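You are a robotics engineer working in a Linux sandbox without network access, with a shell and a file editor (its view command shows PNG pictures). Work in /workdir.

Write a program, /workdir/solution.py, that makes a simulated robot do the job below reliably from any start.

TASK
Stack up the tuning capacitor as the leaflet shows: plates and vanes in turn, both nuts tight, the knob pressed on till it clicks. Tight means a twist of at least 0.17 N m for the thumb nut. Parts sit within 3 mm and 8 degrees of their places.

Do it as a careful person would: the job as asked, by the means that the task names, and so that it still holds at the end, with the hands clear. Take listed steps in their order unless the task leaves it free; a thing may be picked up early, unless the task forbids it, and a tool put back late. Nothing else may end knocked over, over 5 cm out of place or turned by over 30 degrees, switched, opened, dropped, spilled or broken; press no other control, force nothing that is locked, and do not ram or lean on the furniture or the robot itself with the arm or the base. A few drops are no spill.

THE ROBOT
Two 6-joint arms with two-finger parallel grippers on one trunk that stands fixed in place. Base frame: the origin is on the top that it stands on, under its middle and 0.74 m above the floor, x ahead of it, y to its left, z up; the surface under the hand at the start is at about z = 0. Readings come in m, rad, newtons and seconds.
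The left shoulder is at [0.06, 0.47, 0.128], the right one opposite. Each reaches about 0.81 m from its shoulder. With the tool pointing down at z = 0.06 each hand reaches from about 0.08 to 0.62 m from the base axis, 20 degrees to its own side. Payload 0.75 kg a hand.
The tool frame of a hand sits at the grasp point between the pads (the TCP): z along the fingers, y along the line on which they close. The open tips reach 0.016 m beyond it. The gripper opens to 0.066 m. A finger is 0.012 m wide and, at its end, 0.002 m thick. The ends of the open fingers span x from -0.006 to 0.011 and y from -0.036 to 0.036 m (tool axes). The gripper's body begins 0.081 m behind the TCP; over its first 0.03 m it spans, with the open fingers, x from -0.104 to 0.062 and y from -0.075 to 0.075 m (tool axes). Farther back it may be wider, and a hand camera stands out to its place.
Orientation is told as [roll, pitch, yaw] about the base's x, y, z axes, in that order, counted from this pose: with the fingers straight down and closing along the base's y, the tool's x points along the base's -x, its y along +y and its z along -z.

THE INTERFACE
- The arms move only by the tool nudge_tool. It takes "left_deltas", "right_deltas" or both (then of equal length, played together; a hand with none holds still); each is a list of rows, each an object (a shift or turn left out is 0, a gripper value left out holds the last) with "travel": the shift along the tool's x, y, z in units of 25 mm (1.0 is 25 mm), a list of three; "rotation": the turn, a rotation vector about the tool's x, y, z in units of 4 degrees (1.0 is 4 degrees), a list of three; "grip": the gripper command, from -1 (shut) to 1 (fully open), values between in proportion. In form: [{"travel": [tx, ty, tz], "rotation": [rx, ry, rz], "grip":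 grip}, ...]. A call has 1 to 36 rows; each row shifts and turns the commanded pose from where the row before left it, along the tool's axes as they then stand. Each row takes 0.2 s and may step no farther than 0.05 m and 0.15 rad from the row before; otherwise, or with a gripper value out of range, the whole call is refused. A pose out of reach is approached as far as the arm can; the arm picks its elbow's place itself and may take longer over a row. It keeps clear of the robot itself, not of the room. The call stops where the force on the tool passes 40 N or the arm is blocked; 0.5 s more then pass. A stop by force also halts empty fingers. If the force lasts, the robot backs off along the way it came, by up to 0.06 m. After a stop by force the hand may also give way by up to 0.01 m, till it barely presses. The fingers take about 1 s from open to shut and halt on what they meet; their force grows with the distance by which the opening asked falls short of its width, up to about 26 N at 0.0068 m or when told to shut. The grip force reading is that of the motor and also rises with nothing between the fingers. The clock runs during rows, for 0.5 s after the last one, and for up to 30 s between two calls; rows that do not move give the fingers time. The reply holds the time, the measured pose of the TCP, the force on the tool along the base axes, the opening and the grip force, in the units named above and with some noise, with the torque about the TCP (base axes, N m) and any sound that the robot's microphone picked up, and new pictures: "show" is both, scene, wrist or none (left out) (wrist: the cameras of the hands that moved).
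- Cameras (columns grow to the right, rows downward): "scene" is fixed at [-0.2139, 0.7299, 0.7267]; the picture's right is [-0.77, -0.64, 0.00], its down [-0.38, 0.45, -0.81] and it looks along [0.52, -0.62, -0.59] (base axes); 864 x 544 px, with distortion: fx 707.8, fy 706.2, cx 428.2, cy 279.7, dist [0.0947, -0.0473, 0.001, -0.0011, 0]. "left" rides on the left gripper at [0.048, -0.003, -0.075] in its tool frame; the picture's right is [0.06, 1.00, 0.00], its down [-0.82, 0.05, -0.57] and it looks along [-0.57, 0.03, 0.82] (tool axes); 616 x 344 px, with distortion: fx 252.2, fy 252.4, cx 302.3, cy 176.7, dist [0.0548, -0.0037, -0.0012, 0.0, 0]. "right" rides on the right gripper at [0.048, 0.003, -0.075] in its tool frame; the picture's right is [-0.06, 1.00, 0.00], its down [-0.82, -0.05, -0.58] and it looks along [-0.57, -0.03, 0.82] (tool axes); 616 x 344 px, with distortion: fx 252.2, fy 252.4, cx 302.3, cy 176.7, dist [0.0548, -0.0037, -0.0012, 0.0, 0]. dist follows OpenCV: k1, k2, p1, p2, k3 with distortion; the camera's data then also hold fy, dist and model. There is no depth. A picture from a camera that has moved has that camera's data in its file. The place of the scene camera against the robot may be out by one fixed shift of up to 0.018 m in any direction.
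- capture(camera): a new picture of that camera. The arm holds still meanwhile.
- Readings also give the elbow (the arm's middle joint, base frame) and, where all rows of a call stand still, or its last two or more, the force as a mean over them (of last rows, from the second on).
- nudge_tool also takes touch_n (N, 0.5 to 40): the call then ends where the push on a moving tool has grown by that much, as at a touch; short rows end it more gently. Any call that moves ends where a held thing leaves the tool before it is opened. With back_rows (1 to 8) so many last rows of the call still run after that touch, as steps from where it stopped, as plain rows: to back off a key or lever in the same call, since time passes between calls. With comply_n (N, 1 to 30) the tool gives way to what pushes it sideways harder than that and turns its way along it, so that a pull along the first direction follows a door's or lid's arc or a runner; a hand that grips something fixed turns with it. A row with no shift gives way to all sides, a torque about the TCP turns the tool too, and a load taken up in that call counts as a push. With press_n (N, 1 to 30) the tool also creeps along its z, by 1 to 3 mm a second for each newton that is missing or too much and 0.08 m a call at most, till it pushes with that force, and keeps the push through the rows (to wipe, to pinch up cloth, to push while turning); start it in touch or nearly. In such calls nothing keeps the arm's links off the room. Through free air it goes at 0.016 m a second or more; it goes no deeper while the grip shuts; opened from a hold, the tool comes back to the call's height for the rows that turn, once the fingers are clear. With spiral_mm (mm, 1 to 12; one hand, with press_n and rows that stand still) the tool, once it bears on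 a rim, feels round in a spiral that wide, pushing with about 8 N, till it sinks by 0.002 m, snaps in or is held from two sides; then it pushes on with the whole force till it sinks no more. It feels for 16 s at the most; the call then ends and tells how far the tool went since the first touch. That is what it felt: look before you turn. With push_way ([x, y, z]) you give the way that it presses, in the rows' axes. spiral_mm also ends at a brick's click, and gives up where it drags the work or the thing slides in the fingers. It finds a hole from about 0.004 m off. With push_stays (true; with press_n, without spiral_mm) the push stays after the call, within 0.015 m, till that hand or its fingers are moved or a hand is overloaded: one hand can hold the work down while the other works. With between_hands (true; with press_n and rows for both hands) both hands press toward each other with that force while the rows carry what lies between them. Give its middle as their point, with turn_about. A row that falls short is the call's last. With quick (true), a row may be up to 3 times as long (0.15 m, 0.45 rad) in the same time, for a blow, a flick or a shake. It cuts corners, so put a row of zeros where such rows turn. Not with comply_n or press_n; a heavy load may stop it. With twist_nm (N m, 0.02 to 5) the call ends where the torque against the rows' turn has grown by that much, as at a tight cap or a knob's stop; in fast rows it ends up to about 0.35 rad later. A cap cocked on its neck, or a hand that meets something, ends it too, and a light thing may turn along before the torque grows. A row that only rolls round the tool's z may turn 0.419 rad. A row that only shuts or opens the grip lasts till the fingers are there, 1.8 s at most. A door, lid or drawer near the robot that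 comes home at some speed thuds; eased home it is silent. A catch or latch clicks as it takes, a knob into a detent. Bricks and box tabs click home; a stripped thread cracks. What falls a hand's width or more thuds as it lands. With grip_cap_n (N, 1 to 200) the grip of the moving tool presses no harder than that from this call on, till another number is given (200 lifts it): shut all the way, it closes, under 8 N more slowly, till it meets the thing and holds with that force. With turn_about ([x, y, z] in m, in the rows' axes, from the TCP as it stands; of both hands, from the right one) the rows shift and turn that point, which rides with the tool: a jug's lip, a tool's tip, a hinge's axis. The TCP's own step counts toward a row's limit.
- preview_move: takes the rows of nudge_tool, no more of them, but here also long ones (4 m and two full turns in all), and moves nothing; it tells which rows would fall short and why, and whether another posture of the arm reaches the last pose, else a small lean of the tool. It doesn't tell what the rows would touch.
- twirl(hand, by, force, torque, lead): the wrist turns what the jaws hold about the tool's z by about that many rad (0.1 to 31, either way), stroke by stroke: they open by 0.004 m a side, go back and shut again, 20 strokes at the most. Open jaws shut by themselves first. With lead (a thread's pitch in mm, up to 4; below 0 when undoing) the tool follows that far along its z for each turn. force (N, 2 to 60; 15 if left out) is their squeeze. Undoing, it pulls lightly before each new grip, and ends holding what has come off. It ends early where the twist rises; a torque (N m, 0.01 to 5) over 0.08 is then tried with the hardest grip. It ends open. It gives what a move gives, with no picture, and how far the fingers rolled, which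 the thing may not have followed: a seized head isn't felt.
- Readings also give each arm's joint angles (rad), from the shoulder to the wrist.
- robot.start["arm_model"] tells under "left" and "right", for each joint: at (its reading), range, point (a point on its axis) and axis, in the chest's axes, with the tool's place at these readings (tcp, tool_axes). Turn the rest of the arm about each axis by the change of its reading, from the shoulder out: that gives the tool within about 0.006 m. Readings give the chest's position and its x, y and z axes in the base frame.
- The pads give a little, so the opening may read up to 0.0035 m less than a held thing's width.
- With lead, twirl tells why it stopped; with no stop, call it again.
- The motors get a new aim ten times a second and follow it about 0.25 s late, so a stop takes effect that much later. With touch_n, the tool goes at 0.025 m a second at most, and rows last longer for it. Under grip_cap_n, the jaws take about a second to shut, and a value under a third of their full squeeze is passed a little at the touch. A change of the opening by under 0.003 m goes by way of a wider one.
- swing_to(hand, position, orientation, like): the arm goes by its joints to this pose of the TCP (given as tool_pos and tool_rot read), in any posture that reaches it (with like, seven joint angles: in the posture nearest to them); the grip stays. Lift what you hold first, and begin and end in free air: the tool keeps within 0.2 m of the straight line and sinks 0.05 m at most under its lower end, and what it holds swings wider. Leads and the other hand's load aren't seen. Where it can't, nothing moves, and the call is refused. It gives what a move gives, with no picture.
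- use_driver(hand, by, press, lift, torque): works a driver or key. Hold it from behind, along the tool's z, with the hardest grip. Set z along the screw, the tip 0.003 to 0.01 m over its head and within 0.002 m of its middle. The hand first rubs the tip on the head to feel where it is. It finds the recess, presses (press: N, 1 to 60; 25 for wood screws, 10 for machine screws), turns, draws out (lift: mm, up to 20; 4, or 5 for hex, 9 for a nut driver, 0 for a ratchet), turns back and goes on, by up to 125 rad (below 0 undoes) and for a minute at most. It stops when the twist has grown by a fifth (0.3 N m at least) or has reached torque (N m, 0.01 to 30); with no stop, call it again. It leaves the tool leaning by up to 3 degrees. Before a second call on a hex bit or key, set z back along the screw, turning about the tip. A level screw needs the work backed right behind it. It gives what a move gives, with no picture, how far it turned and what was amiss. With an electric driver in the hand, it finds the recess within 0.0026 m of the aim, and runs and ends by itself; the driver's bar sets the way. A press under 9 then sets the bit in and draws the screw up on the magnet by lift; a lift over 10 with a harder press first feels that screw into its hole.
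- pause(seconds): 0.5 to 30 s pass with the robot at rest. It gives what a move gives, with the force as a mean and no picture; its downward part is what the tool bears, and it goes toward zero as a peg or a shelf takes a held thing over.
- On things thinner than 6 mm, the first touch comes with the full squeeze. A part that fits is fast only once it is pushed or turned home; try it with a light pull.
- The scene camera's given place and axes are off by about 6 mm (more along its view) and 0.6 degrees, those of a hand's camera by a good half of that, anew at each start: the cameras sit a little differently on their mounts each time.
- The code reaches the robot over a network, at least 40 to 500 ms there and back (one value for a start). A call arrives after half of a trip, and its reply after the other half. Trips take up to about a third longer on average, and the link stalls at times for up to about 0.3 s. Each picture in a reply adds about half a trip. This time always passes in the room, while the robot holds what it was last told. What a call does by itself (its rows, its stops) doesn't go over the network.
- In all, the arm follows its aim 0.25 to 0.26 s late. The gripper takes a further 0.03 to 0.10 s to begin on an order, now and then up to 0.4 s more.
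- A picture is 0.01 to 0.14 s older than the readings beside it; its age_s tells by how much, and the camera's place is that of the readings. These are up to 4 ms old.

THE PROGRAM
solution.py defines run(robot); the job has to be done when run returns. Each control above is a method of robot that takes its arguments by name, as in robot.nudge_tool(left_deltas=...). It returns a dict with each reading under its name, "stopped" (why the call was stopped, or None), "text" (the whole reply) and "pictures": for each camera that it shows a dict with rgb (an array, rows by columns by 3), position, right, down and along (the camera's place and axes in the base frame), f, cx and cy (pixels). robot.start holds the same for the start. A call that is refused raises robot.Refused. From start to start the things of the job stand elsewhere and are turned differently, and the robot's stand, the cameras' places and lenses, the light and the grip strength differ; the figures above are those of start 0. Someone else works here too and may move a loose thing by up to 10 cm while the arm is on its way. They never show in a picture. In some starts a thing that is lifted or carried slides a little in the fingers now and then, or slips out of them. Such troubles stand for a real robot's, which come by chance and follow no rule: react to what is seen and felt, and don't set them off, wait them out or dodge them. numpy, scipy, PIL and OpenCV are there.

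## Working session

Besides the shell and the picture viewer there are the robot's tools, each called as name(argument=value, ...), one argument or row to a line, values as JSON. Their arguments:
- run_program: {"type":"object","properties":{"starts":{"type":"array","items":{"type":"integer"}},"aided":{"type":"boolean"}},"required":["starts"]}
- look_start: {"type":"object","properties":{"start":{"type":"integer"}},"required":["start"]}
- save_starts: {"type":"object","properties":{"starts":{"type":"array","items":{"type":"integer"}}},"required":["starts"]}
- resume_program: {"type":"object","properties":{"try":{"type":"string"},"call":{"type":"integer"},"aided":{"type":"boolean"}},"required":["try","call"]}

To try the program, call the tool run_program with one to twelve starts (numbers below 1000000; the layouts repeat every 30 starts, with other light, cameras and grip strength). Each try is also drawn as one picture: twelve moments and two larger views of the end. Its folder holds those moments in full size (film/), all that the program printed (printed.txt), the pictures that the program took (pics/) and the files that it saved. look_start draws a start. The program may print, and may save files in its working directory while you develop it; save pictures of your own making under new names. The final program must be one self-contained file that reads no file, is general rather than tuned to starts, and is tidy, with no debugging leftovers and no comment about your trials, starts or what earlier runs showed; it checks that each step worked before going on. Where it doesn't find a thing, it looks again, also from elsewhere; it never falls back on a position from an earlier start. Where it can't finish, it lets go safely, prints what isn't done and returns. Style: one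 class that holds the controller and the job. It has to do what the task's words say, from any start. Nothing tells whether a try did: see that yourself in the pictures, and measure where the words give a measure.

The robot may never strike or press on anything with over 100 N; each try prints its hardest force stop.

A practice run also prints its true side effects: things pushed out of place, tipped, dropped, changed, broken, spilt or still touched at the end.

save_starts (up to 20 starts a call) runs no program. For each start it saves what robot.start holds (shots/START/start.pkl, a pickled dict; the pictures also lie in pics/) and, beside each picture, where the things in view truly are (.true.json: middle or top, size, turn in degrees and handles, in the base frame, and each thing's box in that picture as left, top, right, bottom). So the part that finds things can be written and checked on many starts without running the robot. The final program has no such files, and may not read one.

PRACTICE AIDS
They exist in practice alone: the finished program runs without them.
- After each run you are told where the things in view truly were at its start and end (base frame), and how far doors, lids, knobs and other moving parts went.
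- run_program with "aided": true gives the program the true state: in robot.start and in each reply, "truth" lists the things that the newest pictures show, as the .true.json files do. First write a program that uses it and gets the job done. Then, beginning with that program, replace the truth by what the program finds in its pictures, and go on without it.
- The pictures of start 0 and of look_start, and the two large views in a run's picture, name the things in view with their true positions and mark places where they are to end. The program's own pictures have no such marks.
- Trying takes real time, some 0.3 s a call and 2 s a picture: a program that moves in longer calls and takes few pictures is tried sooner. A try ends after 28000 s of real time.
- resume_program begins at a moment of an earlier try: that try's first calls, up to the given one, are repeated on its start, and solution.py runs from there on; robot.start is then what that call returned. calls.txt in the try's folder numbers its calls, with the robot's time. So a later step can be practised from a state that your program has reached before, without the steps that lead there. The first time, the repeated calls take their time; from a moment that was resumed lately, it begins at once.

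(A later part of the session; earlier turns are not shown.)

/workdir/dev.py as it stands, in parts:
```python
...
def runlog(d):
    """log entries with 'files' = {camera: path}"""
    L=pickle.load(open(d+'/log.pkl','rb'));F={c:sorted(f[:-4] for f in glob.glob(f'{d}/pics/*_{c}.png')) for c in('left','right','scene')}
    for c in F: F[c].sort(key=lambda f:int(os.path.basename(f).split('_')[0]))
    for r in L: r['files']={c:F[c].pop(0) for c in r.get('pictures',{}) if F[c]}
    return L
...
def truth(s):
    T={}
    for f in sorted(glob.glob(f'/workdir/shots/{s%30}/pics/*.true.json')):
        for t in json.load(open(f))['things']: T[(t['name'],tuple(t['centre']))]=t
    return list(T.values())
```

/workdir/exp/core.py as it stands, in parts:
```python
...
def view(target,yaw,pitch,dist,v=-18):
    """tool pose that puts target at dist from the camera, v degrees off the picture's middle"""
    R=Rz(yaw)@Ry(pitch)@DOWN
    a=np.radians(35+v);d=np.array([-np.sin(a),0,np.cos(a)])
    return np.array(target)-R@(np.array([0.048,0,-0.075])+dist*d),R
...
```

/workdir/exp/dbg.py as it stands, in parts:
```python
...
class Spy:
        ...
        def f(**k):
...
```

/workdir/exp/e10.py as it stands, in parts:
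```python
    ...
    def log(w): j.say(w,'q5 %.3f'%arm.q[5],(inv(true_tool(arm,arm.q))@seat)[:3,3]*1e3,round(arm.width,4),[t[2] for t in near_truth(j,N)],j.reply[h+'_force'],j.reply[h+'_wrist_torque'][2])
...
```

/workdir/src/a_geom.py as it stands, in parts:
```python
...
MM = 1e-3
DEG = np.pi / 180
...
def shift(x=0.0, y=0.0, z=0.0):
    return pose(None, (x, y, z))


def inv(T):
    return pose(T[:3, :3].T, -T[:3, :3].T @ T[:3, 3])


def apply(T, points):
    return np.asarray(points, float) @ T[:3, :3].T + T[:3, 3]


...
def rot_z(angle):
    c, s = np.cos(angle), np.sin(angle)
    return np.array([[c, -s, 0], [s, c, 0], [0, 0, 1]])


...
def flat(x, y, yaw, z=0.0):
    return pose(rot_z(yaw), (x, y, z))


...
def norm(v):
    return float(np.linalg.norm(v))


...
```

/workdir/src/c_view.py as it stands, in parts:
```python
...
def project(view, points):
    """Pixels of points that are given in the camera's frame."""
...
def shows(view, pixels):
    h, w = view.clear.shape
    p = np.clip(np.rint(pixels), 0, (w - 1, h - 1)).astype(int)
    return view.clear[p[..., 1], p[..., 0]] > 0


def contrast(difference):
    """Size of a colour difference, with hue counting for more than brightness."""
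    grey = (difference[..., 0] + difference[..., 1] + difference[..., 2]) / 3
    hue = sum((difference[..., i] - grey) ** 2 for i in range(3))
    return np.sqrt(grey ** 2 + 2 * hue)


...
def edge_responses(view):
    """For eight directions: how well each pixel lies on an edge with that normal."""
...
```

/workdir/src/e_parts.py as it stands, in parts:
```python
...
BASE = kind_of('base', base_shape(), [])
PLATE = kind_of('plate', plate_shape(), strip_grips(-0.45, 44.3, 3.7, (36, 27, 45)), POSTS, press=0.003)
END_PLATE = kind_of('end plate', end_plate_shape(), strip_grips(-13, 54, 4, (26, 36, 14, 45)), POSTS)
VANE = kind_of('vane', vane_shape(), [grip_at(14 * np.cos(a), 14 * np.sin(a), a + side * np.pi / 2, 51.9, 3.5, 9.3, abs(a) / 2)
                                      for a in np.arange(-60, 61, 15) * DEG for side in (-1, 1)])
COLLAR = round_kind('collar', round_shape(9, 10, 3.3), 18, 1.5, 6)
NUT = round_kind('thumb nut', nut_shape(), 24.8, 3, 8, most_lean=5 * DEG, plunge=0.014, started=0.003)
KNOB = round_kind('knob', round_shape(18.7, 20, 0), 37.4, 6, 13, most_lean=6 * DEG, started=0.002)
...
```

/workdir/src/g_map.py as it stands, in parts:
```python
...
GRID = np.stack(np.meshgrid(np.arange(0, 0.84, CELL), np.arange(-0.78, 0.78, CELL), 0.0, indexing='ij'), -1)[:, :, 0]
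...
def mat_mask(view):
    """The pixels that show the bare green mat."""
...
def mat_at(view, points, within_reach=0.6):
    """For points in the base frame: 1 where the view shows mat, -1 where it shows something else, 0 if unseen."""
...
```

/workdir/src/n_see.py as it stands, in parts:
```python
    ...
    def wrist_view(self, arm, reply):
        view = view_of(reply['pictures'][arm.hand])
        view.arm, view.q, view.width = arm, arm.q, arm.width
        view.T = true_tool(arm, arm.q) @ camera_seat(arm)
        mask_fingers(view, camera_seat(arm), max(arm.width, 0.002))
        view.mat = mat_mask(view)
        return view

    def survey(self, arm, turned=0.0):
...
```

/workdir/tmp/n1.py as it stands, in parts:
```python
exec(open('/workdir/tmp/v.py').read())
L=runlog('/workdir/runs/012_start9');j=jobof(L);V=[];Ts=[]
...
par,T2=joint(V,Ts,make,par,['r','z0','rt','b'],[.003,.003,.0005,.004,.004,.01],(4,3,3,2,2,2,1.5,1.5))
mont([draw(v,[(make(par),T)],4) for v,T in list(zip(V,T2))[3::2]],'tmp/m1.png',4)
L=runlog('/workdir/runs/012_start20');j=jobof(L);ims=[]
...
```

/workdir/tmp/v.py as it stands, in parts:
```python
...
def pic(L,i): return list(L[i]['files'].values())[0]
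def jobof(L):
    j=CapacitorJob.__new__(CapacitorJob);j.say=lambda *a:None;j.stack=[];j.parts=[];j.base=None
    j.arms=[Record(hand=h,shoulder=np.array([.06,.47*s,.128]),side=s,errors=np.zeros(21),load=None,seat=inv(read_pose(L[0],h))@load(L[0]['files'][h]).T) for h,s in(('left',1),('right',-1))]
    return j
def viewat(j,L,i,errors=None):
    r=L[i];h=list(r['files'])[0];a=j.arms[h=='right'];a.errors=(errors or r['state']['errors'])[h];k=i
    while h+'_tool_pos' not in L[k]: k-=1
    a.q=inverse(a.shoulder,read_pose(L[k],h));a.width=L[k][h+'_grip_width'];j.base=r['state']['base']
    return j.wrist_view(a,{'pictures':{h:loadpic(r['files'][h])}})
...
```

```bash
cd /workdir && cat exp/e3.py; for d in 006_start12 006_start22 006_start20; do echo == $d; grep -v "^ *$" runs/$d/printed.txt | tail -22 | cut -c1-260; done
```

```text
def run(robot):
    a=A(robot);rng=np.random.default_rng(1)
    home={'left':([0.3,0.42,0.25],DOWN),'right':([0.3,-0.42,0.25],DOWN)}
    for h in home: a.swing(h,*home[h])
    T=a.cap('scene')['truth'];b=[t for t in T if t['name']=='capacitor base'][0];B=np.array(b['centre']);by=np.radians(b['yaw'])
    a.log[-1]['tag']='scene'
    for h in home:
        a.tag='base';az=np.arctan2(*(B-SH[h])[[1,0]])
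        gj(a,h,B-[.05*np.cos(az),.05*np.sin(az),-.14],Rz(az)@DOWN)
        for y in np.linspace(-2.6,2.6,12):
            p,R=view(B+[0,0,-.01],az+y,rng.uniform(-.45,.15),rng.uniform(.18,.22),rng.uniform(-18,-10))
            if p[2]>.135: gj(a,h,p,R,'wrist')
            else: gj(a,h,p+[0,0,.135-p[2]],R,'wrist')
        gj(a,h,B-[.05*np.cos(az),.05*np.sin(az),-.14],Rz(az)@DOWN)
        for t in T:
            if t['name'] not in('notched plate','brass vane','ceramic end plate','red collar','thumb nut','fluted black knob'): continue
            P=np.array(t['centre']);d=P-SH[h]
            if not .29<np.hypot(*d[:2])<.5 or P[0]>.42 or np.hypot(*(P-B)[:2])<.14 or np.hypot(*P[:2])<.17: continue
            a.tag=t['name'];az=np.arctan2(d[1],d[0])
            gj(a,h,P+[0,0,.16],Rz(az)@DOWN)
            for y,pi,di in((0,0,.2),(0,0,.14),(1.2,-.4,.14),(-1.2,-.3,.14)):
                if gj(a,h,*view(P,az+y,pi,di,-14),'wrist'): a.log[-1]['target']=t
            gj(a,h,P+[0,0,.16],Rz(az)@DOWN)
        gj(a,h,*home[h])
        a.tag='fingers'
        for g in(0.5,0,-0.5,-1,1): a.path(h,[a.cmd[h]],'wrist',grip=g,hold=6,pr=False)
    h='left' if B[1]>0 else 'right';a.tag='lift'
    S=B+Rz(by)@[0,-.012,0];az=np.arctan2(*(B-SH[h])[[1,0]])
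    y=min((by+np.pi/2,by-np.pi/2),key=lambda y:-np.cos(y-az));R=Rz(y)@DOWN
    gj(a,h,S+[0,0,.1],R);a.go(h,S+[0,0,.012],step=.01,show='wrist');a.go(h,S+[0,0,.012],hold=5);a.grip(h,-1);a.go(h,S+[0,0,.012],hold=5,show='wrist')
    for k in range(1,6): a.go(h,S+[0,0,.012+.012*k],step=.004,hold=5,show='wrist' if k==5 else 'none')
    print([t for t in a.last['truth'] if t['name']=='capacitor base'])
    a.go(h,S+[-.05,-.06*np.sign(B[1]),.072],Rz(.7)@R,step=.01,hold=5,show='both')
    print([t for t in a.last['truth'] if t['name']=='capacitor base'])
    a.go(h,S+[-.05,-.06*np.sign(B[1]),.012],step=.005,hold=5);a.grip(h,1);a.go(h,a.cmd[h][0]+[0,0,.1]);gj(a,h,*home[h])
    a.save()
== 006_start12
1  left at [0.3016 0.4179 0.2464] err [ 1.6 -2.1 -3.6] [ 0.2  0.6 -0.2] None [2.7, -0.8, 1.7] [0.01, -0.06, 0.04] 0.0661 0.1 
2  right at [ 0.3018 -0.418   0.2467] err [ 1.8  2.  -3.3] [-0.2  0.9  0.2] None [2.9, 1.1, 2.1] [0.0, 0.01, -0.05] 0.0659 0.2 
65 lift left at [0.2868 0.064  0.0584] err [ 0.8  1.8 -4.6] [ 0.3  0.3 -0.2] None [0.56, -1.13, 1.95] [0.05, -0.04, 0.02] 0.0656 0.0 
66 lift left at [0.2866 0.0643 0.0579] err [ 0.6  2.1 -5.1] [ 0.4  0.4 -0.2] None [0.57, -0.85, 1.48] [0.1, 0.01, 0.0] 0.0656 0.0 
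67 lift left at [0.2861 0.0655 0.0563] err [ 0.1  3.3 -6.7] [ 0.8  0.5 -0.1] None [-0.55, 0.78, 1.66] [-0.03, -0.11, -0.05] 0.0077 22.7 
68 lift left at [0.2861 0.0655 0.0563] err [ 0.1  3.3 -6.7] [ 0.8  0.6 -0.1] None [-0.53, 1.31, 2.48] [-0.03, -0.08, 0.0] 0.0077 22.6 
69 lift left at [0.2848 0.0676 0.0568] err [ -1.2   5.4 -18.2] [ 1.6  1.1 -0.1] None [0.03, 0.14, -11.81] [-0.2, -0.05, -0.07] 0.0078 23.1 
70 lift left at [0.2828 0.07   0.0604] err [ -3.2   7.8 -26.6] [ 2.8  1.8 -0.1] None [-0.11, 0.43, -15.26] [-0.36, -0.07, -0.11] 0.008 22.6 
71 lift left at [0.2821 0.0703 0.0673] err [ -3.9   8.1 -31.7] [ 3.5  2.2 -0.2] None [0.17, -0.64, -16.21] [-0.33, -0.06, 0.0] 0.0081 23.2 
72 lift left at [0.2814 0.0706 0.0744] err [ -4.6   8.4 -36.6] [ 4.2  2.6 -0.2] None [0.49, -1.35, -17.01] [-0.26, -0.03, -0.02] 0.0083 23.0 
73 lift left at [0.2808 0.0708 0.0825] err [ -5.2   8.6 -40.5] [ 4.8  3.  -0.2] None [0.57, -1.81, -17.51] [-0.11, -0.03, -0.01] 0.0076 22.7 
[{'name': 'capacitor base', 'centre': [0.294, 0.068, 0.051], 'size': [0.16, 0.124, 0.102], 'yaw': -92.0, 'tilt': 0, 'foot_top_z': [0.0, 0.102]}]
74 lift left at [0.2462 0.0189 0.0998] err [ 10.2  16.7 -23.2] [4.1 1.1 1.1] None [-1.35, 13.39, -11.2] [-0.06, 0.04, 0.0] 0.0038 22.7 
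[{'name': 'capacitor base', 'centre': [0.258, 0.026, 0.051], 'size': [0.16, 0.124, 0.102], 'yaw': -60.0, 'tilt': 0, 'foot_top_z': [0.0, 0.102]}]
75 lift left at [0.2346 0.0062 0.0891] err [-1.4  4.  26.1] [ 1.4  0.5 -0.2] stopped in row 7 (left hand): the held thing left the tool; the commanded pose is now the measured one [-0.7, 1.7, -2.5] [-0.07, 0.01, -0.04] 0.0 17.3 
76 lift left at [0.2349 0.0054 0.0902] err [-1.1  3.2 27.2] [ 1.3  0.4 -0.3] None [0.16, 0.43, -0.94] [0.07, 0.04, 0.01] 0.0657 0.0 
77 lift left at [0.2352 0.0049 0.1879] err [-0.8  2.7 24.9] [ 1.6  0.5 -0.2] None [-0.67, 1.8, -2.0] [-0.1, -0.05, -0.01] 0.0657 0.1 
== 006_start22
1  left at [0.3011 0.4183 0.2463] err [ 1.1 -1.7 -3.7] [0.1 1.  0.1] None [2.7, -0.9, 2.3] [0.0, 0.05, 0.03] 0.066 0.1 
2  right at [ 0.3012 -0.4183  0.2463] err [ 1.2  1.7 -3.7] [-0.1  1.1 -0.2] None [2.6, 1.0, 2.0] [0.04, 0.03, -0.03] 0.0659 0.2 
85 lift right at [ 0.2782 -0.0337  0.059 ] err [ 0.2 -3.3 -4. ] [-0.6  0.5 -0.1] None [0.27, 0.63, 1.61] [-0.05, -0.03, 0.06] 0.0661 0.1 
86 lift right at [ 0.278  -0.0338  0.0585] err [-0.  -3.4 -4.5] [-0.7  0.7 -0.1] None [0.45, 0.18, 1.37] [-0.09, 0.0, 0.04] 0.0661 0.0 
87 lift right at [ 0.2777 -0.0328  0.0568] err [-0.3 -2.4 -6.2] [-0.4  0.3 -0.3] None [0.44, 0.07, 1.52] [0.27, -0.13, -0.14] 0.0081 33.1 
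88 lift right at [ 0.2777 -0.0328  0.0568] err [-0.3 -2.4 -6.2] [-0.4  0.3 -0.3] None [0.68, 0.83, 1.72] [0.29, -0.11, -0.13] 0.0081 32.8 
89 lift right at [ 0.276  -0.0357  0.0572] err [ -2.   -5.3 -17.8] [-1.4  1.  -0.4] None [-0.17, -1.36, -11.24] [0.53, -0.18, -0.13] 0.0082 32.7 
90 lift right at [ 0.2735 -0.0398  0.0603] err [ -4.5  -9.4 -26.7] [-3.   1.8 -0.5] None [-2.16, -4.95, -17.51] [0.47, -0.02, -0.02] 0.0082 32.6 
91 lift right at [ 0.2735 -0.04    0.0667] err [ -4.5  -9.6 -32.3] [-3.4  2.1 -0.4] None [-1.5, -4.68, -18.68] [0.37, 0.06, 0.02] 0.0077 33.1 
92 lift right at [ 0.2731 -0.0406  0.0731] err [ -4.9 -10.2 -37.9] [-4.2  2.4 -0.4] None [-0.63, -2.65, -20.1] [0.31, 0.02, -0.06] 0.0077 32.6 
93 lift right at [ 0.2729 -0.0404  0.0821] err [ -5.1 -10.  -40.9] [-4.7  2.7 -0.4] None [-0.91, -2.7, -20.31] [0.29, 0.03, 0.0] 0.0077 33.3 
[{'name': 'capacitor base', 'centre': [0.287, -0.04, 0.064], 'size': [0.16, 0.124, 0.102], 'yaw': -91.0, 'tilt': 9, 'foot_top_z': [-0.002, 0.129]}]
94 lift right at [0.2378 0.0084 0.1097] err [  9.8 -21.2 -13.3] [ -2.    0.8 -13.7] stopped in row 7 (right hand): the held thing left the tool; the commanded pose is now the measured one [1.3, 4.2, 1.3] [0.05, -0.02, 0.05] 0.0 26.1 
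[{'name': 'capacitor base', 'centre': [0.258, 0.001, 0.051], 'size': [0.16, 0.124, 0.102], 'yaw': -108.0, 'tilt': 0, 'foot_top_z': [0.0, 0.102]}]
95 lift right at [0.2266 0.0176 0.0688] err [ -1.4 -12.    5.8] [  1.    0.5 -12.5] None [-2.23, 6.87, 9.84] [-0.38, -0.24, 0.04] 0.0 25.5 
96 lift right at [0.2023 0.031  0.0703] err [-25.7   1.4   7.3] [ 2.5  0.8 -8.9] None [-3.86, 16.74, 9.55] [-0.88, -0.6, 0.55] 0.0633 0.1 
97 lift right at [0.2385 0.0068 0.1418] err [ 10.5 -22.8 -21.2] [ -3.2   1.3 -13.7] None [0.26, -0.12, -2.07] [0.07, 0.05, 0.06] 0.0659 0.0 
== 006_start20
1  left at [0.3016 0.4187 0.2459] err [ 1.6 -1.3 -4.1] [ 0.5  0.9 -0.1] None [2.8, -0.6, 2.8] [0.03, -0.05, 0.05] 0.0659 0.0 
2  right at [ 0.3011 -0.4186  0.2463] err [ 1.1  1.4 -3.7] [-0.3  1.   0. ] None [2.5, 0.6, 2.3] [-0.04, 0.07, -0.01] 0.0659 0.1 
83 lift left at [0.2186 0.0493 0.0603] err [-0.4  0.7 -2.7] [0.4 0.4 0. ] None [0.55, -0.39, 1.66] [0.04, 0.04, -0.02] 0.066 0.1 
84 lift left at [0.2184 0.0495 0.0598] err [-0.6  0.9 -3.2] [0.5 0.4 0. ] None [0.4, -0.2, 1.64] [0.06, 0.03, -0.09] 0.066 0.0 
85 lift left at [0.2145 0.0474 0.0595] err [-4.5 -1.2 -3.5] [ 0.4  0.3 -0.5] None [-0.15, -0.49, 3.03] [-0.08, 0.22, -0.1] 0.0083 24.4 
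86 lift left at [0.2145 0.0474 0.0595] err [-4.5 -1.2 -3.5] [ 0.4  0.3 -0.5] None [-0.67, -0.72, 4.16] [-0.09, 0.22, -0.08] 0.0083 24.2 
87 lift left at [0.2146 0.0502 0.0605] err [ -4.4   1.6 -14.5] [ 1.3  0.6 -0.4] None [-0.31, -0.32, -10.4] [-0.3, 0.12, -0.06] 0.0083 23.8 
88 lift left at [0.2137 0.0528 0.0646] err [ -5.3   4.2 -22.4] [ 2.6  1.1 -0.3] None [0.07, -1.88, -12.52] [-0.28, 0.15, -0.03] 0.0084 23.9 
89 lift left at [0.213  0.0544 0.0702] err [ -6.    5.8 -28.8] [ 3.5  1.5 -0.2] None [-0.25, -2.32, -13.96] [-0.26, 0.19, 0.0] 0.0084 24.0 
90 lift left at [0.213  0.0551 0.0774] err [ -6.    6.5 -33.6] [ 4.2  1.9 -0.2] None [0.51, -2.87, -14.92] [-0.18, 0.14, -0.03] 0.0079 24.4 
91 lift left at [0.2124 0.0582 0.0834] err [ -6.6   9.6 -39.6] [ 5.2  2.1 -0.1] None [-0.33, 1.02, -23.39] [-0.28, 0.0, 0.02] 0.0064 24.0 
[{'name': 'capacitor base', 'centre': [0.213, 0.066, 0.054], 'size': [0.16, 0.124, 0.102], 'yaw': 32.0, 'tilt': 1, 'foot_top_z': [0.002, 0.106]}]
92 lift left at [ 0.1696 -0.0008  0.0961] err [  0.6  10.6 -26.9] [4.1 1.2 0.2] None [-2.05, 11.12, -17.64] [-0.13, -0.04, 0.0] 0.0065 24.2 
[{'name': 'capacitor base', 'centre': [0.17, 0.003, 0.065], 'size': [0.16, 0.124, 0.102], 'yaw': 72.0, 'tilt': 6, 'foot_top_z': [0.005, 0.125]}]
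93 lift left at [ 0.1762 -0.0032  0.0884] err [ 7.2  8.2 25.4] [ 0.2 -0.3  0.7] stopped in row 14 (left hand): the force on the tool passed its limit at 44 N (the readings are from after the stop); the commanded pose is now the measured one [-1.44, 19.25, 35.8
94 lift left at [ 0.1755 -0.0035  0.0884] err [ 6.5  7.9 25.4] [ 0.2 -0.4  0.5] None [0.96, -1.02, -0.1] [0.08, 0.03, 0.05] 0.0656 0.1 
95 lift left at [ 0.1767 -0.0028  0.1807] err [ 7.7  8.6 17.7] [ 1.3 -0.   0.6] None [0.07, -0.24, -2.02] [-0.07, -0.06, 0.03] 0.0656 0.1 
```

```bash
cd /workdir && cat > tmp/t1.py <<'E'
exec(open('tmp/v.py').read())
# layouts from above
def box(im,t,col,size=None):
    c=np.array(t['centre'][:2]);s=np.array(size or t['size'][:2])/2;R=rot_z(t.get('yaw',0)*DEG)[:2,:2]
    P=np.array([c+R@(s*k) for k in((1,1),(1,-1),(-1,-1),(-1,1))]);cv2.polylines(im,[np.c_[150-P[:,1]*330,215-P[:,0]*330].round().astype(np.int32)],True,col,1,cv2.LINE_AA)
ims=[]
for s in range(30):
    im=np.full((225,300,3),255,np.uint8)
    for y in(-.47,.47): cv2.circle(im,(int(150-y*330),int(215-.06*330)),int(.565*330),(200,200,200),1,cv2.LINE_AA)
    cv2.circle(im,(150,215),18,(0,0,0),1)
    for t in truth(s):
        n=t['name']
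        col={'capacitor base':(0,0,0),'notched plate':(200,100,0),'brass vane':(0,160,220),'ceramic end plate':(150,150,150),'red collar':(0,0,255),'thumb nut':(0,150,0),'fluted black knob':(150,0,150)}.get(n,(120,190,230) if 'board' in n else (200,200,200))
        if 'size' in t: box(im,t,col)
    cv2.putText(im,str(s),(3,15),0,.5,(0,0,255));im[-1]=0;im[:,-1]=0;ims.append(im)
cv2.imwrite('tmp/m1.png',np.vstack([np.hstack(ims[i:i+5]) for i in range(0,30,5)]))
E
rm -f tmp/m1.png; python3 tmp/t1.py
```

```text
(no output)
```

View /workdir/tmp/m1.png

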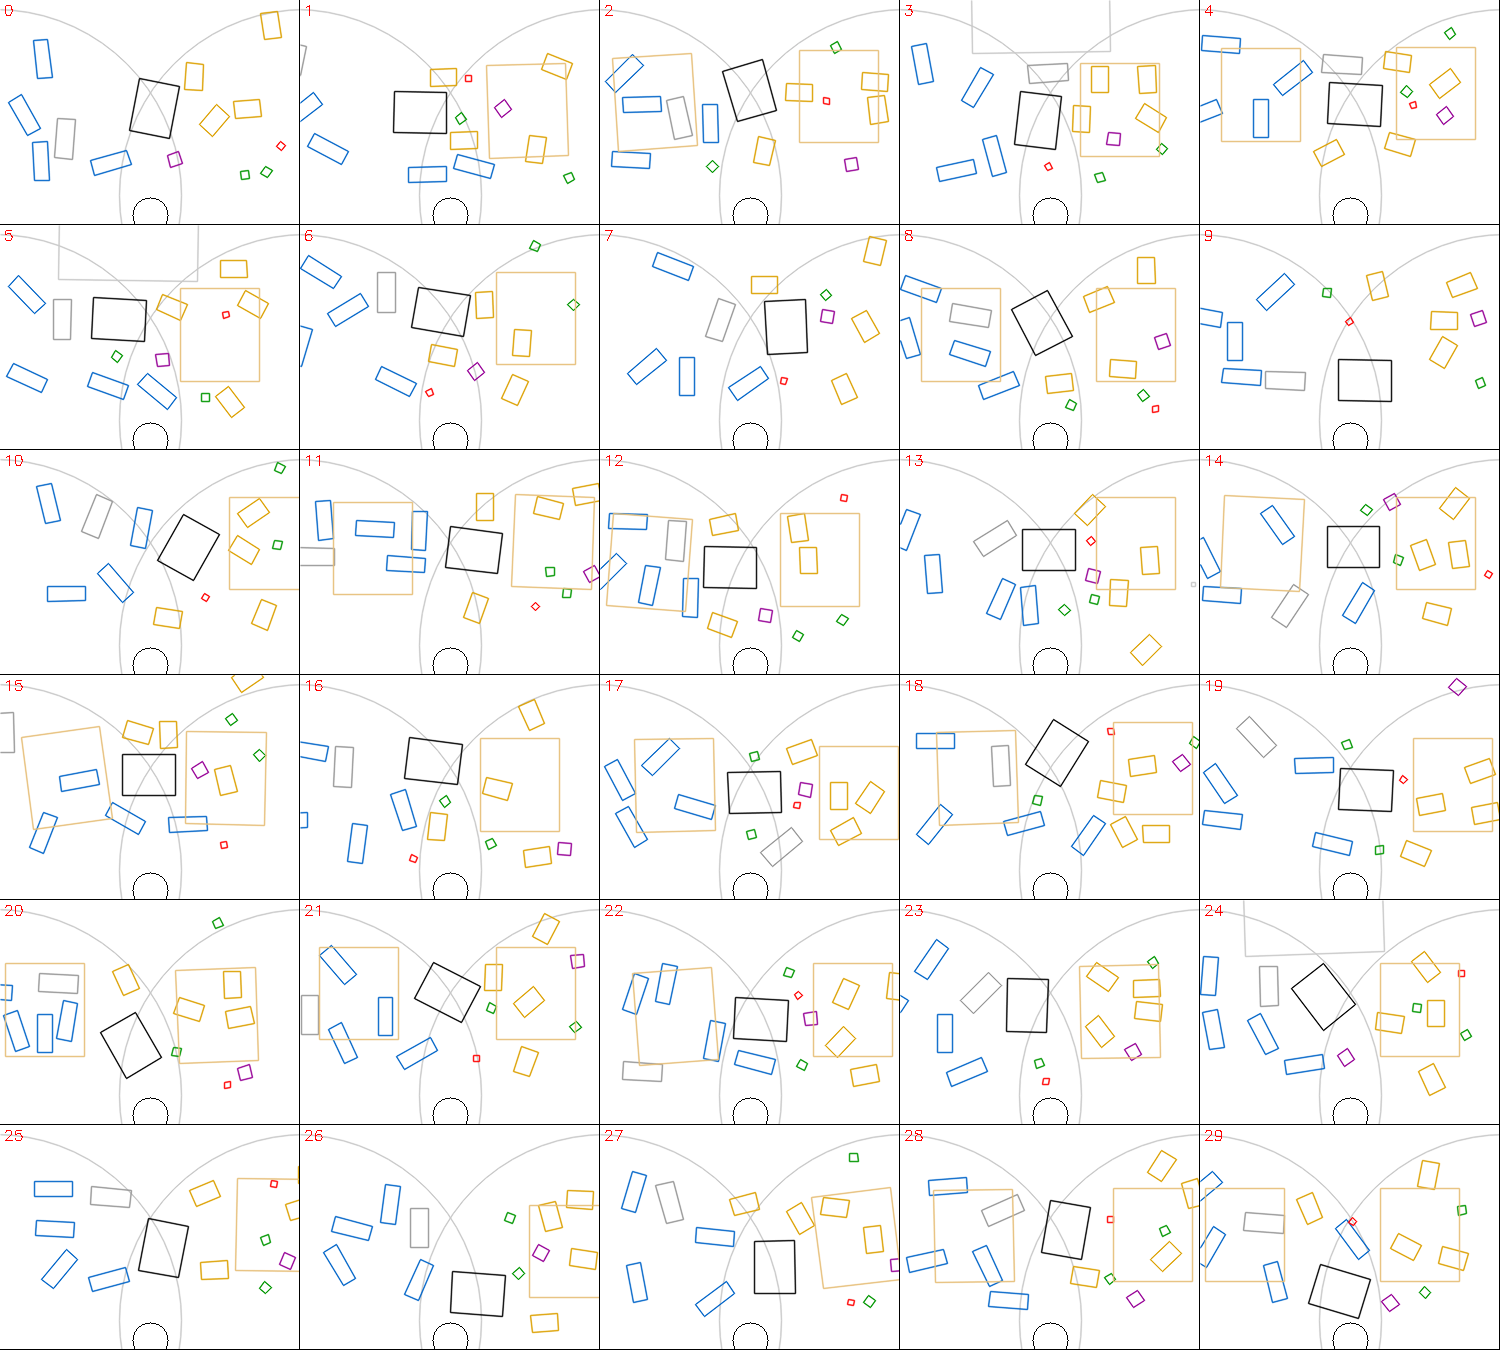

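```bash
cd /workdir && cat > tmp/t1.py <<'E'
exec(open('tmp/v.py').read())
L=runlog('runs/012_start27');I=[i for i,r in enumerate(L) if r['tag']=='survey' and r['files']]
ims=[cv2.imread(pic(L,i)+'.png') for i in I]
cv2.imwrite('tmp/m1.png',np.vstack([np.hstack(ims[i:i+3]) for i in range(0,12,3)]))
E
rm -f tmp/m1.png; python3 tmp/t1.py
```

```text
(no output)
```

View /workdir/tmp/m1.png

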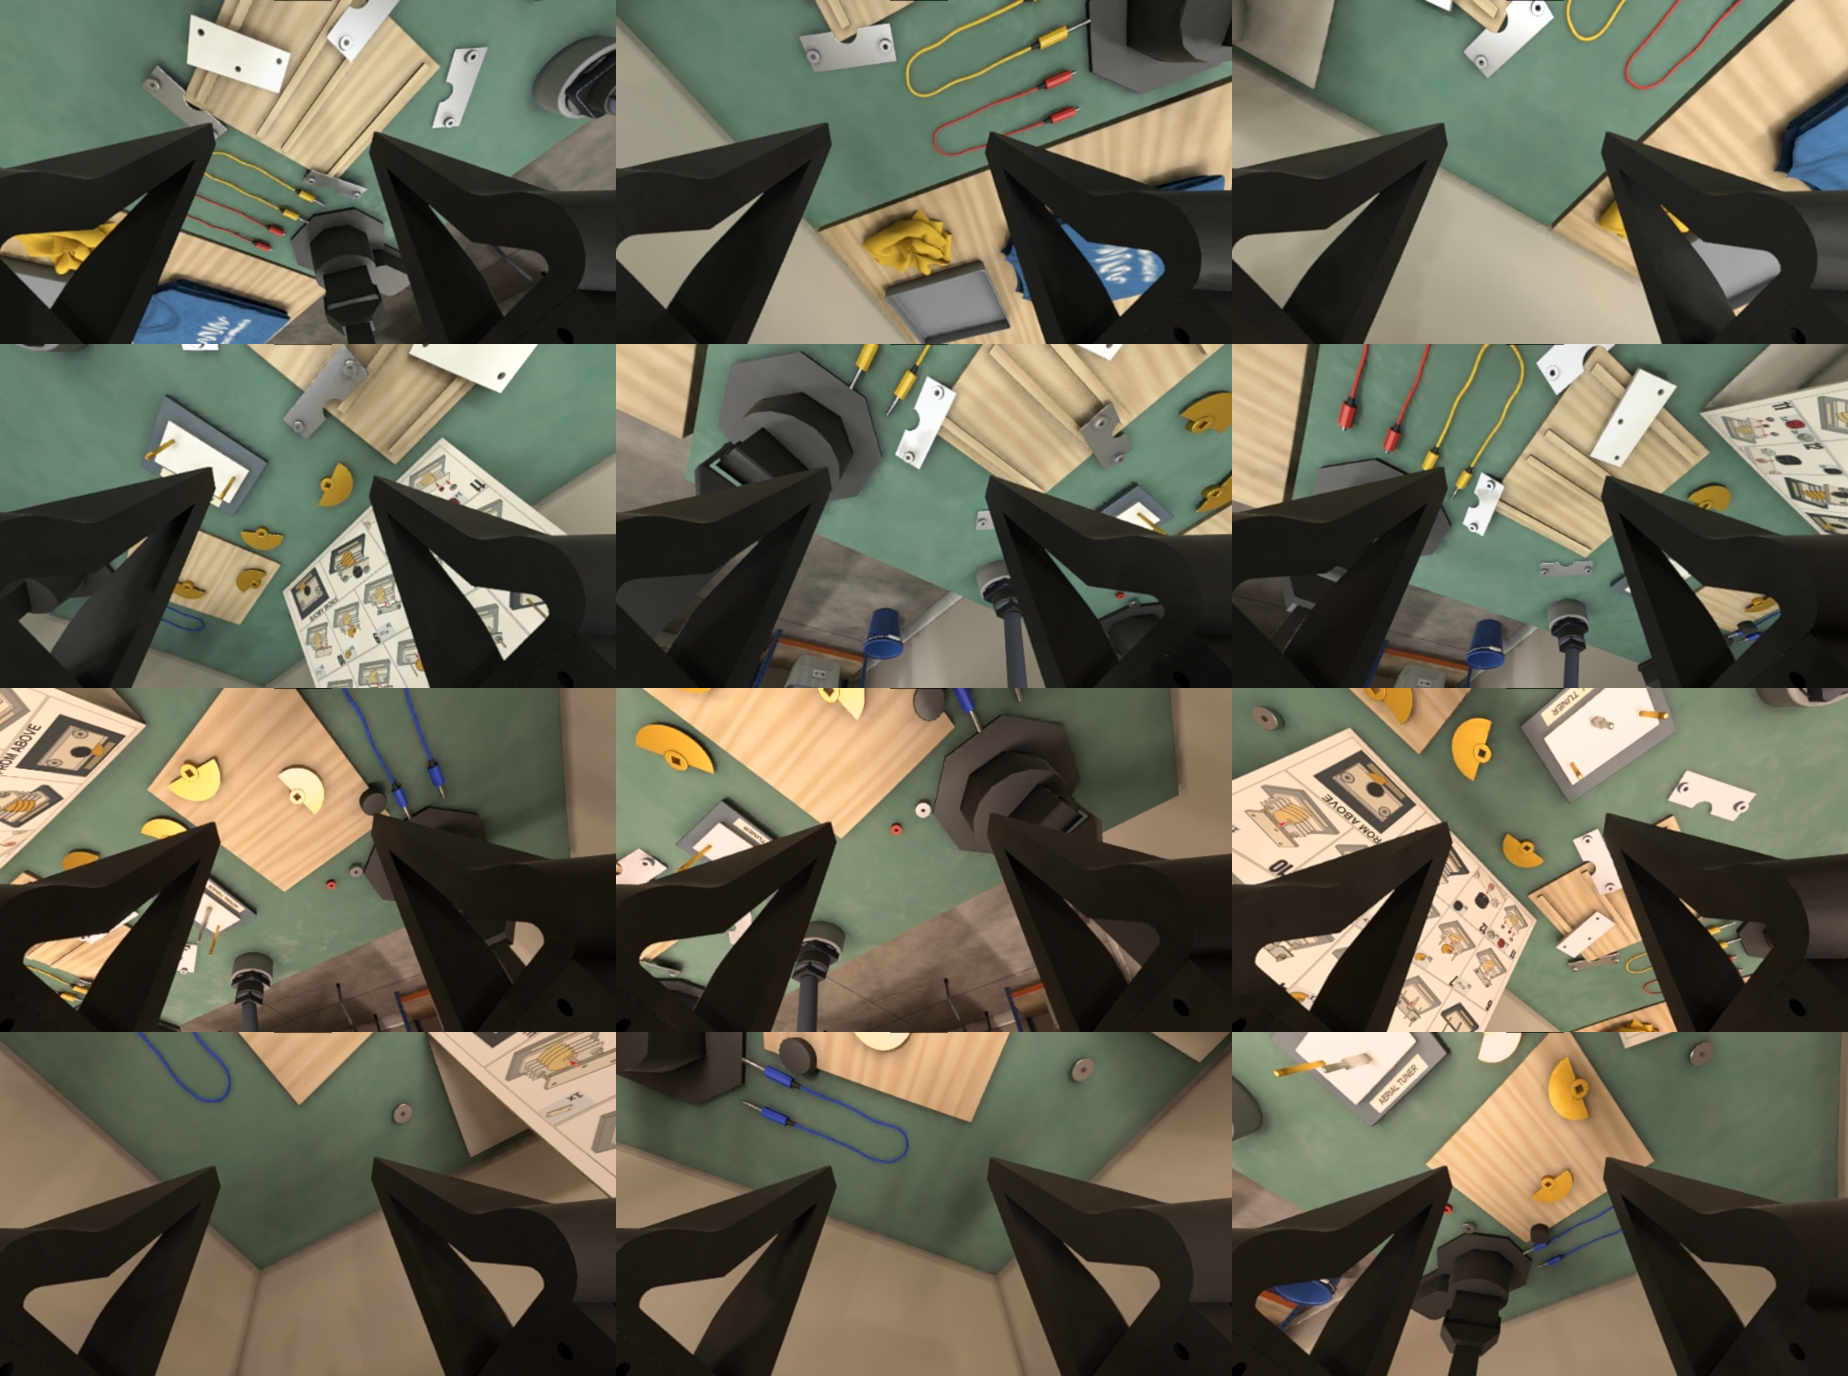

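```bash
cd /workdir && cat > src/h_find.py <<'E'


# ---------------------------------------------------------------- finding things anywhere in a picture

FINE = 0.002


def from_above(view, z=0.012):
    """The picture redrawn on a square grid at height z, x along its rows; None if it shows no table."""
    shown = GRID[mat_at(view, GRID, 0.55) != 0]
    if len(shown) < 200:
        return None
    spans = [np.arange(low - 0.02, high + 0.02, FINE) for low, high in zip(shown.min(0)[:2], shown.max(0)[:2])]
    grid = np.stack(np.meshgrid(*spans, z, indexing='ij'), -1)[:, :, 0]
    pixels = project(view, apply(inv(view.T), grid)).astype(np.float32)
    smooth = cv2.GaussianBlur(view.image, (0, 0), 0.3 * FINE * view.f[0] / view.T[2, 3])
    seen = mat_at(view, grid, 0.55)
    return Record(grid=grid, image=cv2.remap(smooth, pixels[..., 0], pixels[..., 1], cv2.INTER_LINEAR),
                  clear=(seen != 0).astype(np.uint8), mat=seen > 0, responses=None)


def peaks(scores, least, apart, most):
    """The cells of the highest local maxima."""
    rows, columns = np.nonzero((scores >= cv2.dilate(scores, np.ones((apart, apart)))) & (scores > least))
    order = np.argsort(-scores[rows, columns])[:most]
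    return list(zip(rows[order], columns[order]))


def likely_places(above, kind, allowed, most):
    """Level poses in which the outline of a flat kind of part matches the edges seen from above."""
    rims = kind.shape.edges[(kind.shape.edges[:, 9] >= 0) & (kind.shape.edges[:, 5] == 0)]
    rims = rims[::1 + len(rims) // 90]
    pad, (height, width) = int(kind.radius / FINE) + 2, above.clear.shape
    responses = np.pad(edge_responses(above), ((0, 0), (pad, pad), (pad, pad)), constant_values=0.15)
    best, yaws = np.zeros((height, width), np.float32), np.zeros((height, width))
    for yaw in np.arange(72) * 5 * DEG:
        cells = np.rint((rims[:, :3] * MM - kind.middle) @ rot_z(yaw).T / FINE).astype(int) + pad
        normals = rims[:, 6:9] @ rot_z(yaw).T
        bins = np.rint(np.arctan2(normals[:, 0], normals[:, 1]) / np.pi * 8).astype(int) % 8
        scores = np.zeros_like(best)
        for index, (row, column, _) in zip(bins, cells):
            scores += responses[index, row:row + height, column:column + width]
        yaws[scores > best] = yaw
        best = np.maximum(best, scores)
    best *= allowed / len(rims)
    return [Record(T=flat(*above.grid[cell][:2], yaws[cell], above.grid[cell][2]) @ shift(*-kind.middle), merit=best[cell])
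            for cell in peaks(best, 0.24, 11, most)]


def likely_blobs(above, allowed, most):
    """The middles of small things that stand out from the mat or the board around them."""
    filled = np.where(above.clear[..., None] > 0, above.image, np.median(above.image[above.clear > 0], 0))
    around = cv2.medianBlur(np.clip(filled, 0, 255).astype(np.uint8), 35)
    odd = np.minimum(contrast(np.log(filled + 12) - np.log(around + 12.0)), 0.4).astype(np.float32) * above.clear
    solid = cv2.GaussianBlur(cv2.morphologyEx(cv2.blur(odd, (2, 2)), cv2.MORPH_OPEN, np.ones((4, 4))), (0, 0), 3.5)
    return [Record(T=shift(*above.grid[cell]), merit=solid[cell]) for cell in peaks(solid * allowed, 0.06, 11, most)]


def colour_of(view, kind, T):
    """Brightness, redness and yellowness of a part at T (base frame), each against the mat's own."""
    inner = kind.middle + (kind.points - kind.middle) * 0.62
    pixels = project(view, apply(inv(view.T) @ T, inner))
    pixels = np.rint(pixels[shows(view, pixels)]).astype(int)
    if len(pixels) < 5:
        return np.zeros(3)
    red, green, blue = np.log(np.median(view.image[pixels[:, 1], pixels[:, 0]], 0) + 4) - view.mat_colour
    return np.array([green, red - green, green - blue])
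E
python3 - <<'E'
p='/workdir/src/n_see.py';s=open(p).read()
s=s.replace("""        view.mat = mat_mask(view)
""","""        view.mat = mat_mask(view)
        view.mat_colour = np.log(np.median(view.image[view.mat], 0) + 4) if view.mat.any() else np.log(np.full(3, 100))
""")
open(p,'w').write(s)
E
cat > tmp/t2.py <<'E'
exec(open('tmp/v.py').read())
KINDS={'notched plate':PLATE,'brass vane':VANE,'ceramic end plate':END_PLATE,'red collar':COLLAR,'thumb nut':NUT,'fluted black knob':KNOB,'capacitor base':BASE}
for d in sys.argv[1:]:
    L=runlog('runs/'+d);s=int(d.split('start')[1]);j=jobof(L);I=[i for i,r in enumerate(L) if r['tag']=='survey' and r['files']]
    E=L[40]['state']['errors'];TT=[t for t in truth(s)+[t for r in L[:17] for t in r.get('truth',[])] if t['name'] in KINDS]
    for i in I:
        v=viewat(j,L,i,E);j.base=None;t0=time.time();A=from_above(v);ok=(A.clear>0)
        def who(p): 
            t=min(TT,key=lambda t:norm(np.subtract(t['centre'][:2],p[:2])));return t['name'][-6:] if norm(np.subtract(t['centre'][:2],p[:2]))<.02 else '-'
        out=[]
        for k in(BASE,END_PLATE,PLATE,VANE):
            out.append(k.name+': '+' '.join(f'{who(apply(c.T,k.middle))}:{c.merit:.2f}' for c in likely_places(A,k,ok,4)))
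        out.append('blobs: '+' '.join(f'{who(c.T[:3,3])}:{c.merit:.2f}' for c in likely_blobs(A,ok,14)))
        print(i,A.clear.shape,round(time.time()-t0,1),' | '.join(out))
E
python3 tmp/t2.py 012_start27
```

```text
4 (337, 321) 1.1 base: -:0.44 -:0.41 -:0.41 -:0.41 | end plate:  plate:0.54 -:0.37 -:0.37 -:0.36 | plate:  plate:0.48 -:0.39 -:0.39  plate:0.34 | vane: -:0.35 -:0.34 -:0.32 -:0.32 | blobs: -:0.39 -:0.38 -:0.38 -:0.38 -:0.35 -:0.35 -:0.35 -:0.34 -:0.33 -:0.33 -:0.33 -:0.32 -:0.32 -:0.32
5 (389, 289) 0.9 base: -:0.35 -:0.34 -:0.33 -:0.32 | end plate: -:0.39 -:0.38 -:0.37 -:0.37 | plate:  plate:0.47 -:0.35 -:0.35 -:0.33 | vane: -:0.38 -:0.37 -:0.34 -:0.33 | blobs: -:0.40 -:0.40 -:0.39 -:0.39 -:0.39 -:0.39 -:0.39 -:0.39 -:0.37 -:0.37 -:0.37 -:0.36 -:0.36 -:0.35
6 (319, 370) 0.9 base: -:0.36 -:0.35 -:0.33 -:0.32 | end plate: -:0.37 -:0.34 -:0.34 -:0.33 | plate:  plate:0.43 -:0.31 -:0.31 -:0.30 | vane: -:0.37 -:0.33 -:0.33 -:0.32 | blobs: -:0.40 -:0.40 -:0.39 -:0.39 -:0.37 -:0.37 -:0.35 -:0.32 -:0.32 -:0.32 -:0.31 -:0.31 -:0.29 -:0.29
7 (352, 307) 0.8 base: r base:0.47 -:0.40 -:0.38 -:0.37 | end plate:  plate:0.35 -:0.34 -:0.33 r base:0.32 | plate:  plate:0.42 -:0.33 -:0.33 -:0.32 | vane: s vane:0.59 s vane:0.59 -:0.34 -:0.33 | blobs: s vane:0.40 s vane:0.40 -:0.39 -:0.39  plate:0.39 -:0.39 -:0.38 -:0.38 -:0.38 -:0.38 -:0.37 -:0.37 -:0.37 -:0.37
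8 (246, 342) 0.8 base: -:0.41 -:0.39 -:0.36 -:0.32 | end plate: -:0.31 -:0.31 -:0.31 -:0.31 | plate:  plate:0.53 -:0.33 -:0.33  plate:0.33 | vane: -:0.33 -:0.32 -:0.30 -:0.29 | blobs: -:0.39 -:0.39 -:0.38 -:0.36 -:0.36 -:0.36 -:0.35 -:0.35 -:0.35 -:0.35 -:0.34 -:0.33 -:0.33 -:0.32
9 (316, 340) 1.1 base: -:0.44 -:0.43 -:0.42 -:0.39 | end plate:  plate:0.52 -:0.41 -:0.36 -:0.36 | plate:  plate:0.45 -:0.38 -:0.35 -:0.35 | vane: -:0.33 s vane:0.33 -:0.32 -:0.31 | blobs: -:0.40 -:0.40 -:0.38 -:0.38 -:0.38 -:0.37 -:0.37 -:0.36 -:0.36 -:0.36 -:0.35 -:0.35 -:0.35 -:0.35
11 (299, 369) 1.2 base: r base:0.32 -:0.31 -:0.30 -:0.28 | end plate: -:0.38 -:0.37 -:0.36 -:0.36 | plate: -:0.34 -:0.34 -:0.33 -:0.33 | vane: s vane:0.59 s vane:0.59 s vane:0.35 -:0.35 | blobs: -:0.39 s vane:0.39 -:0.37 -:0.37 -:0.37 -:0.37 -:0.36 -:0.36 k knob:0.36 -:0.36 s vane:0.35 -:0.34 -:0.34 -:0.34
12 (233, 369) 0.9 base: -:0.30 -:0.29 -:0.29 -:0.28 | end plate: -:0.29 -:0.27 -:0.27 -:0.27 | plate: -:0.30 -:0.29 -:0.28 -:0.27 | vane: s vane:0.65 -:0.32 -:0.32 -:0.26 | blobs: -:0.40 s vane:0.39 -:0.39 k knob:0.38 -:0.38 -:0.37 -:0.35 -:0.35 -:0.34 -:0.34 -:0.33 mb nut:0.33 -:0.32 -:0.32
13 (349, 318) 0.9 base: r base:0.51 -:0.45 -:0.42 -:0.41 | end plate: -:0.34 -:0.32 -:0.32 -:0.31 | plate:  plate:0.47 -:0.33 -:0.33 -:0.33 | vane: s vane:0.62 s vane:0.59 -:0.35 -:0.34 | blobs: s vane:0.40 s vane:0.40 s vane:0.39 -:0.39 -:0.39 -:0.39 -:0.39 -:0.38 -:0.38 -:0.38 -:0.38 -:0.38 -:0.38 -:0.37
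14 (320, 355) 1.0 base: -:0.30 -:0.28 -:0.28 -:0.27 | end plate: -:0.31 -:0.31 -:0.29 -:0.28 | plate: -:0.30 -:0.29 -:0.27 -:0.27 | vane: -:0.29 -:0.28 -:0.28 -:0.27 | blobs: -:0.38 -:0.37 -:0.37 -:0.36 -:0.36 -:0.34 -:0.33 -:0.32 -:0.27 -:0.26 mb nut:0.25 -:0.25 -:0.25 -:0.24
15 (389, 277) 1.2 base: -:0.29 -:0.28 -:0.26 -:0.26 | end plate: -:0.37 -:0.36 -:0.36 -:0.32 | plate: -:0.29 -:0.28 -:0.27 -:0.26 | vane: -:0.30 -:0.29 -:0.28 -:0.26 | blobs: k knob:0.39 -:0.36 -:0.36 -:0.34 -:0.33 -:0.32 -:0.32 -:0.32 -:0.31 -:0.29 s vane:0.28 -:0.27 -:0.26 -:0.26
16 (355, 304) 1.3 base: r base:0.44 -:0.37 -:0.31 -:0.31 | end plate: -:0.34 r base:0.34 s vane:0.30 -:0.28 | plate: -:0.30 -:0.30 -:0.29 -:0.28 | vane: s vane:0.60 s vane:0.59 -:0.31 -:0.31 | blobs: k knob:0.40 -:0.39 s vane:0.39 -:0.39 s vane:0.38 -:0.38 -:0.37 -:0.36 -:0.34 -:0.32 -:0.32 -:0.32 -:0.31 -:0.31
```

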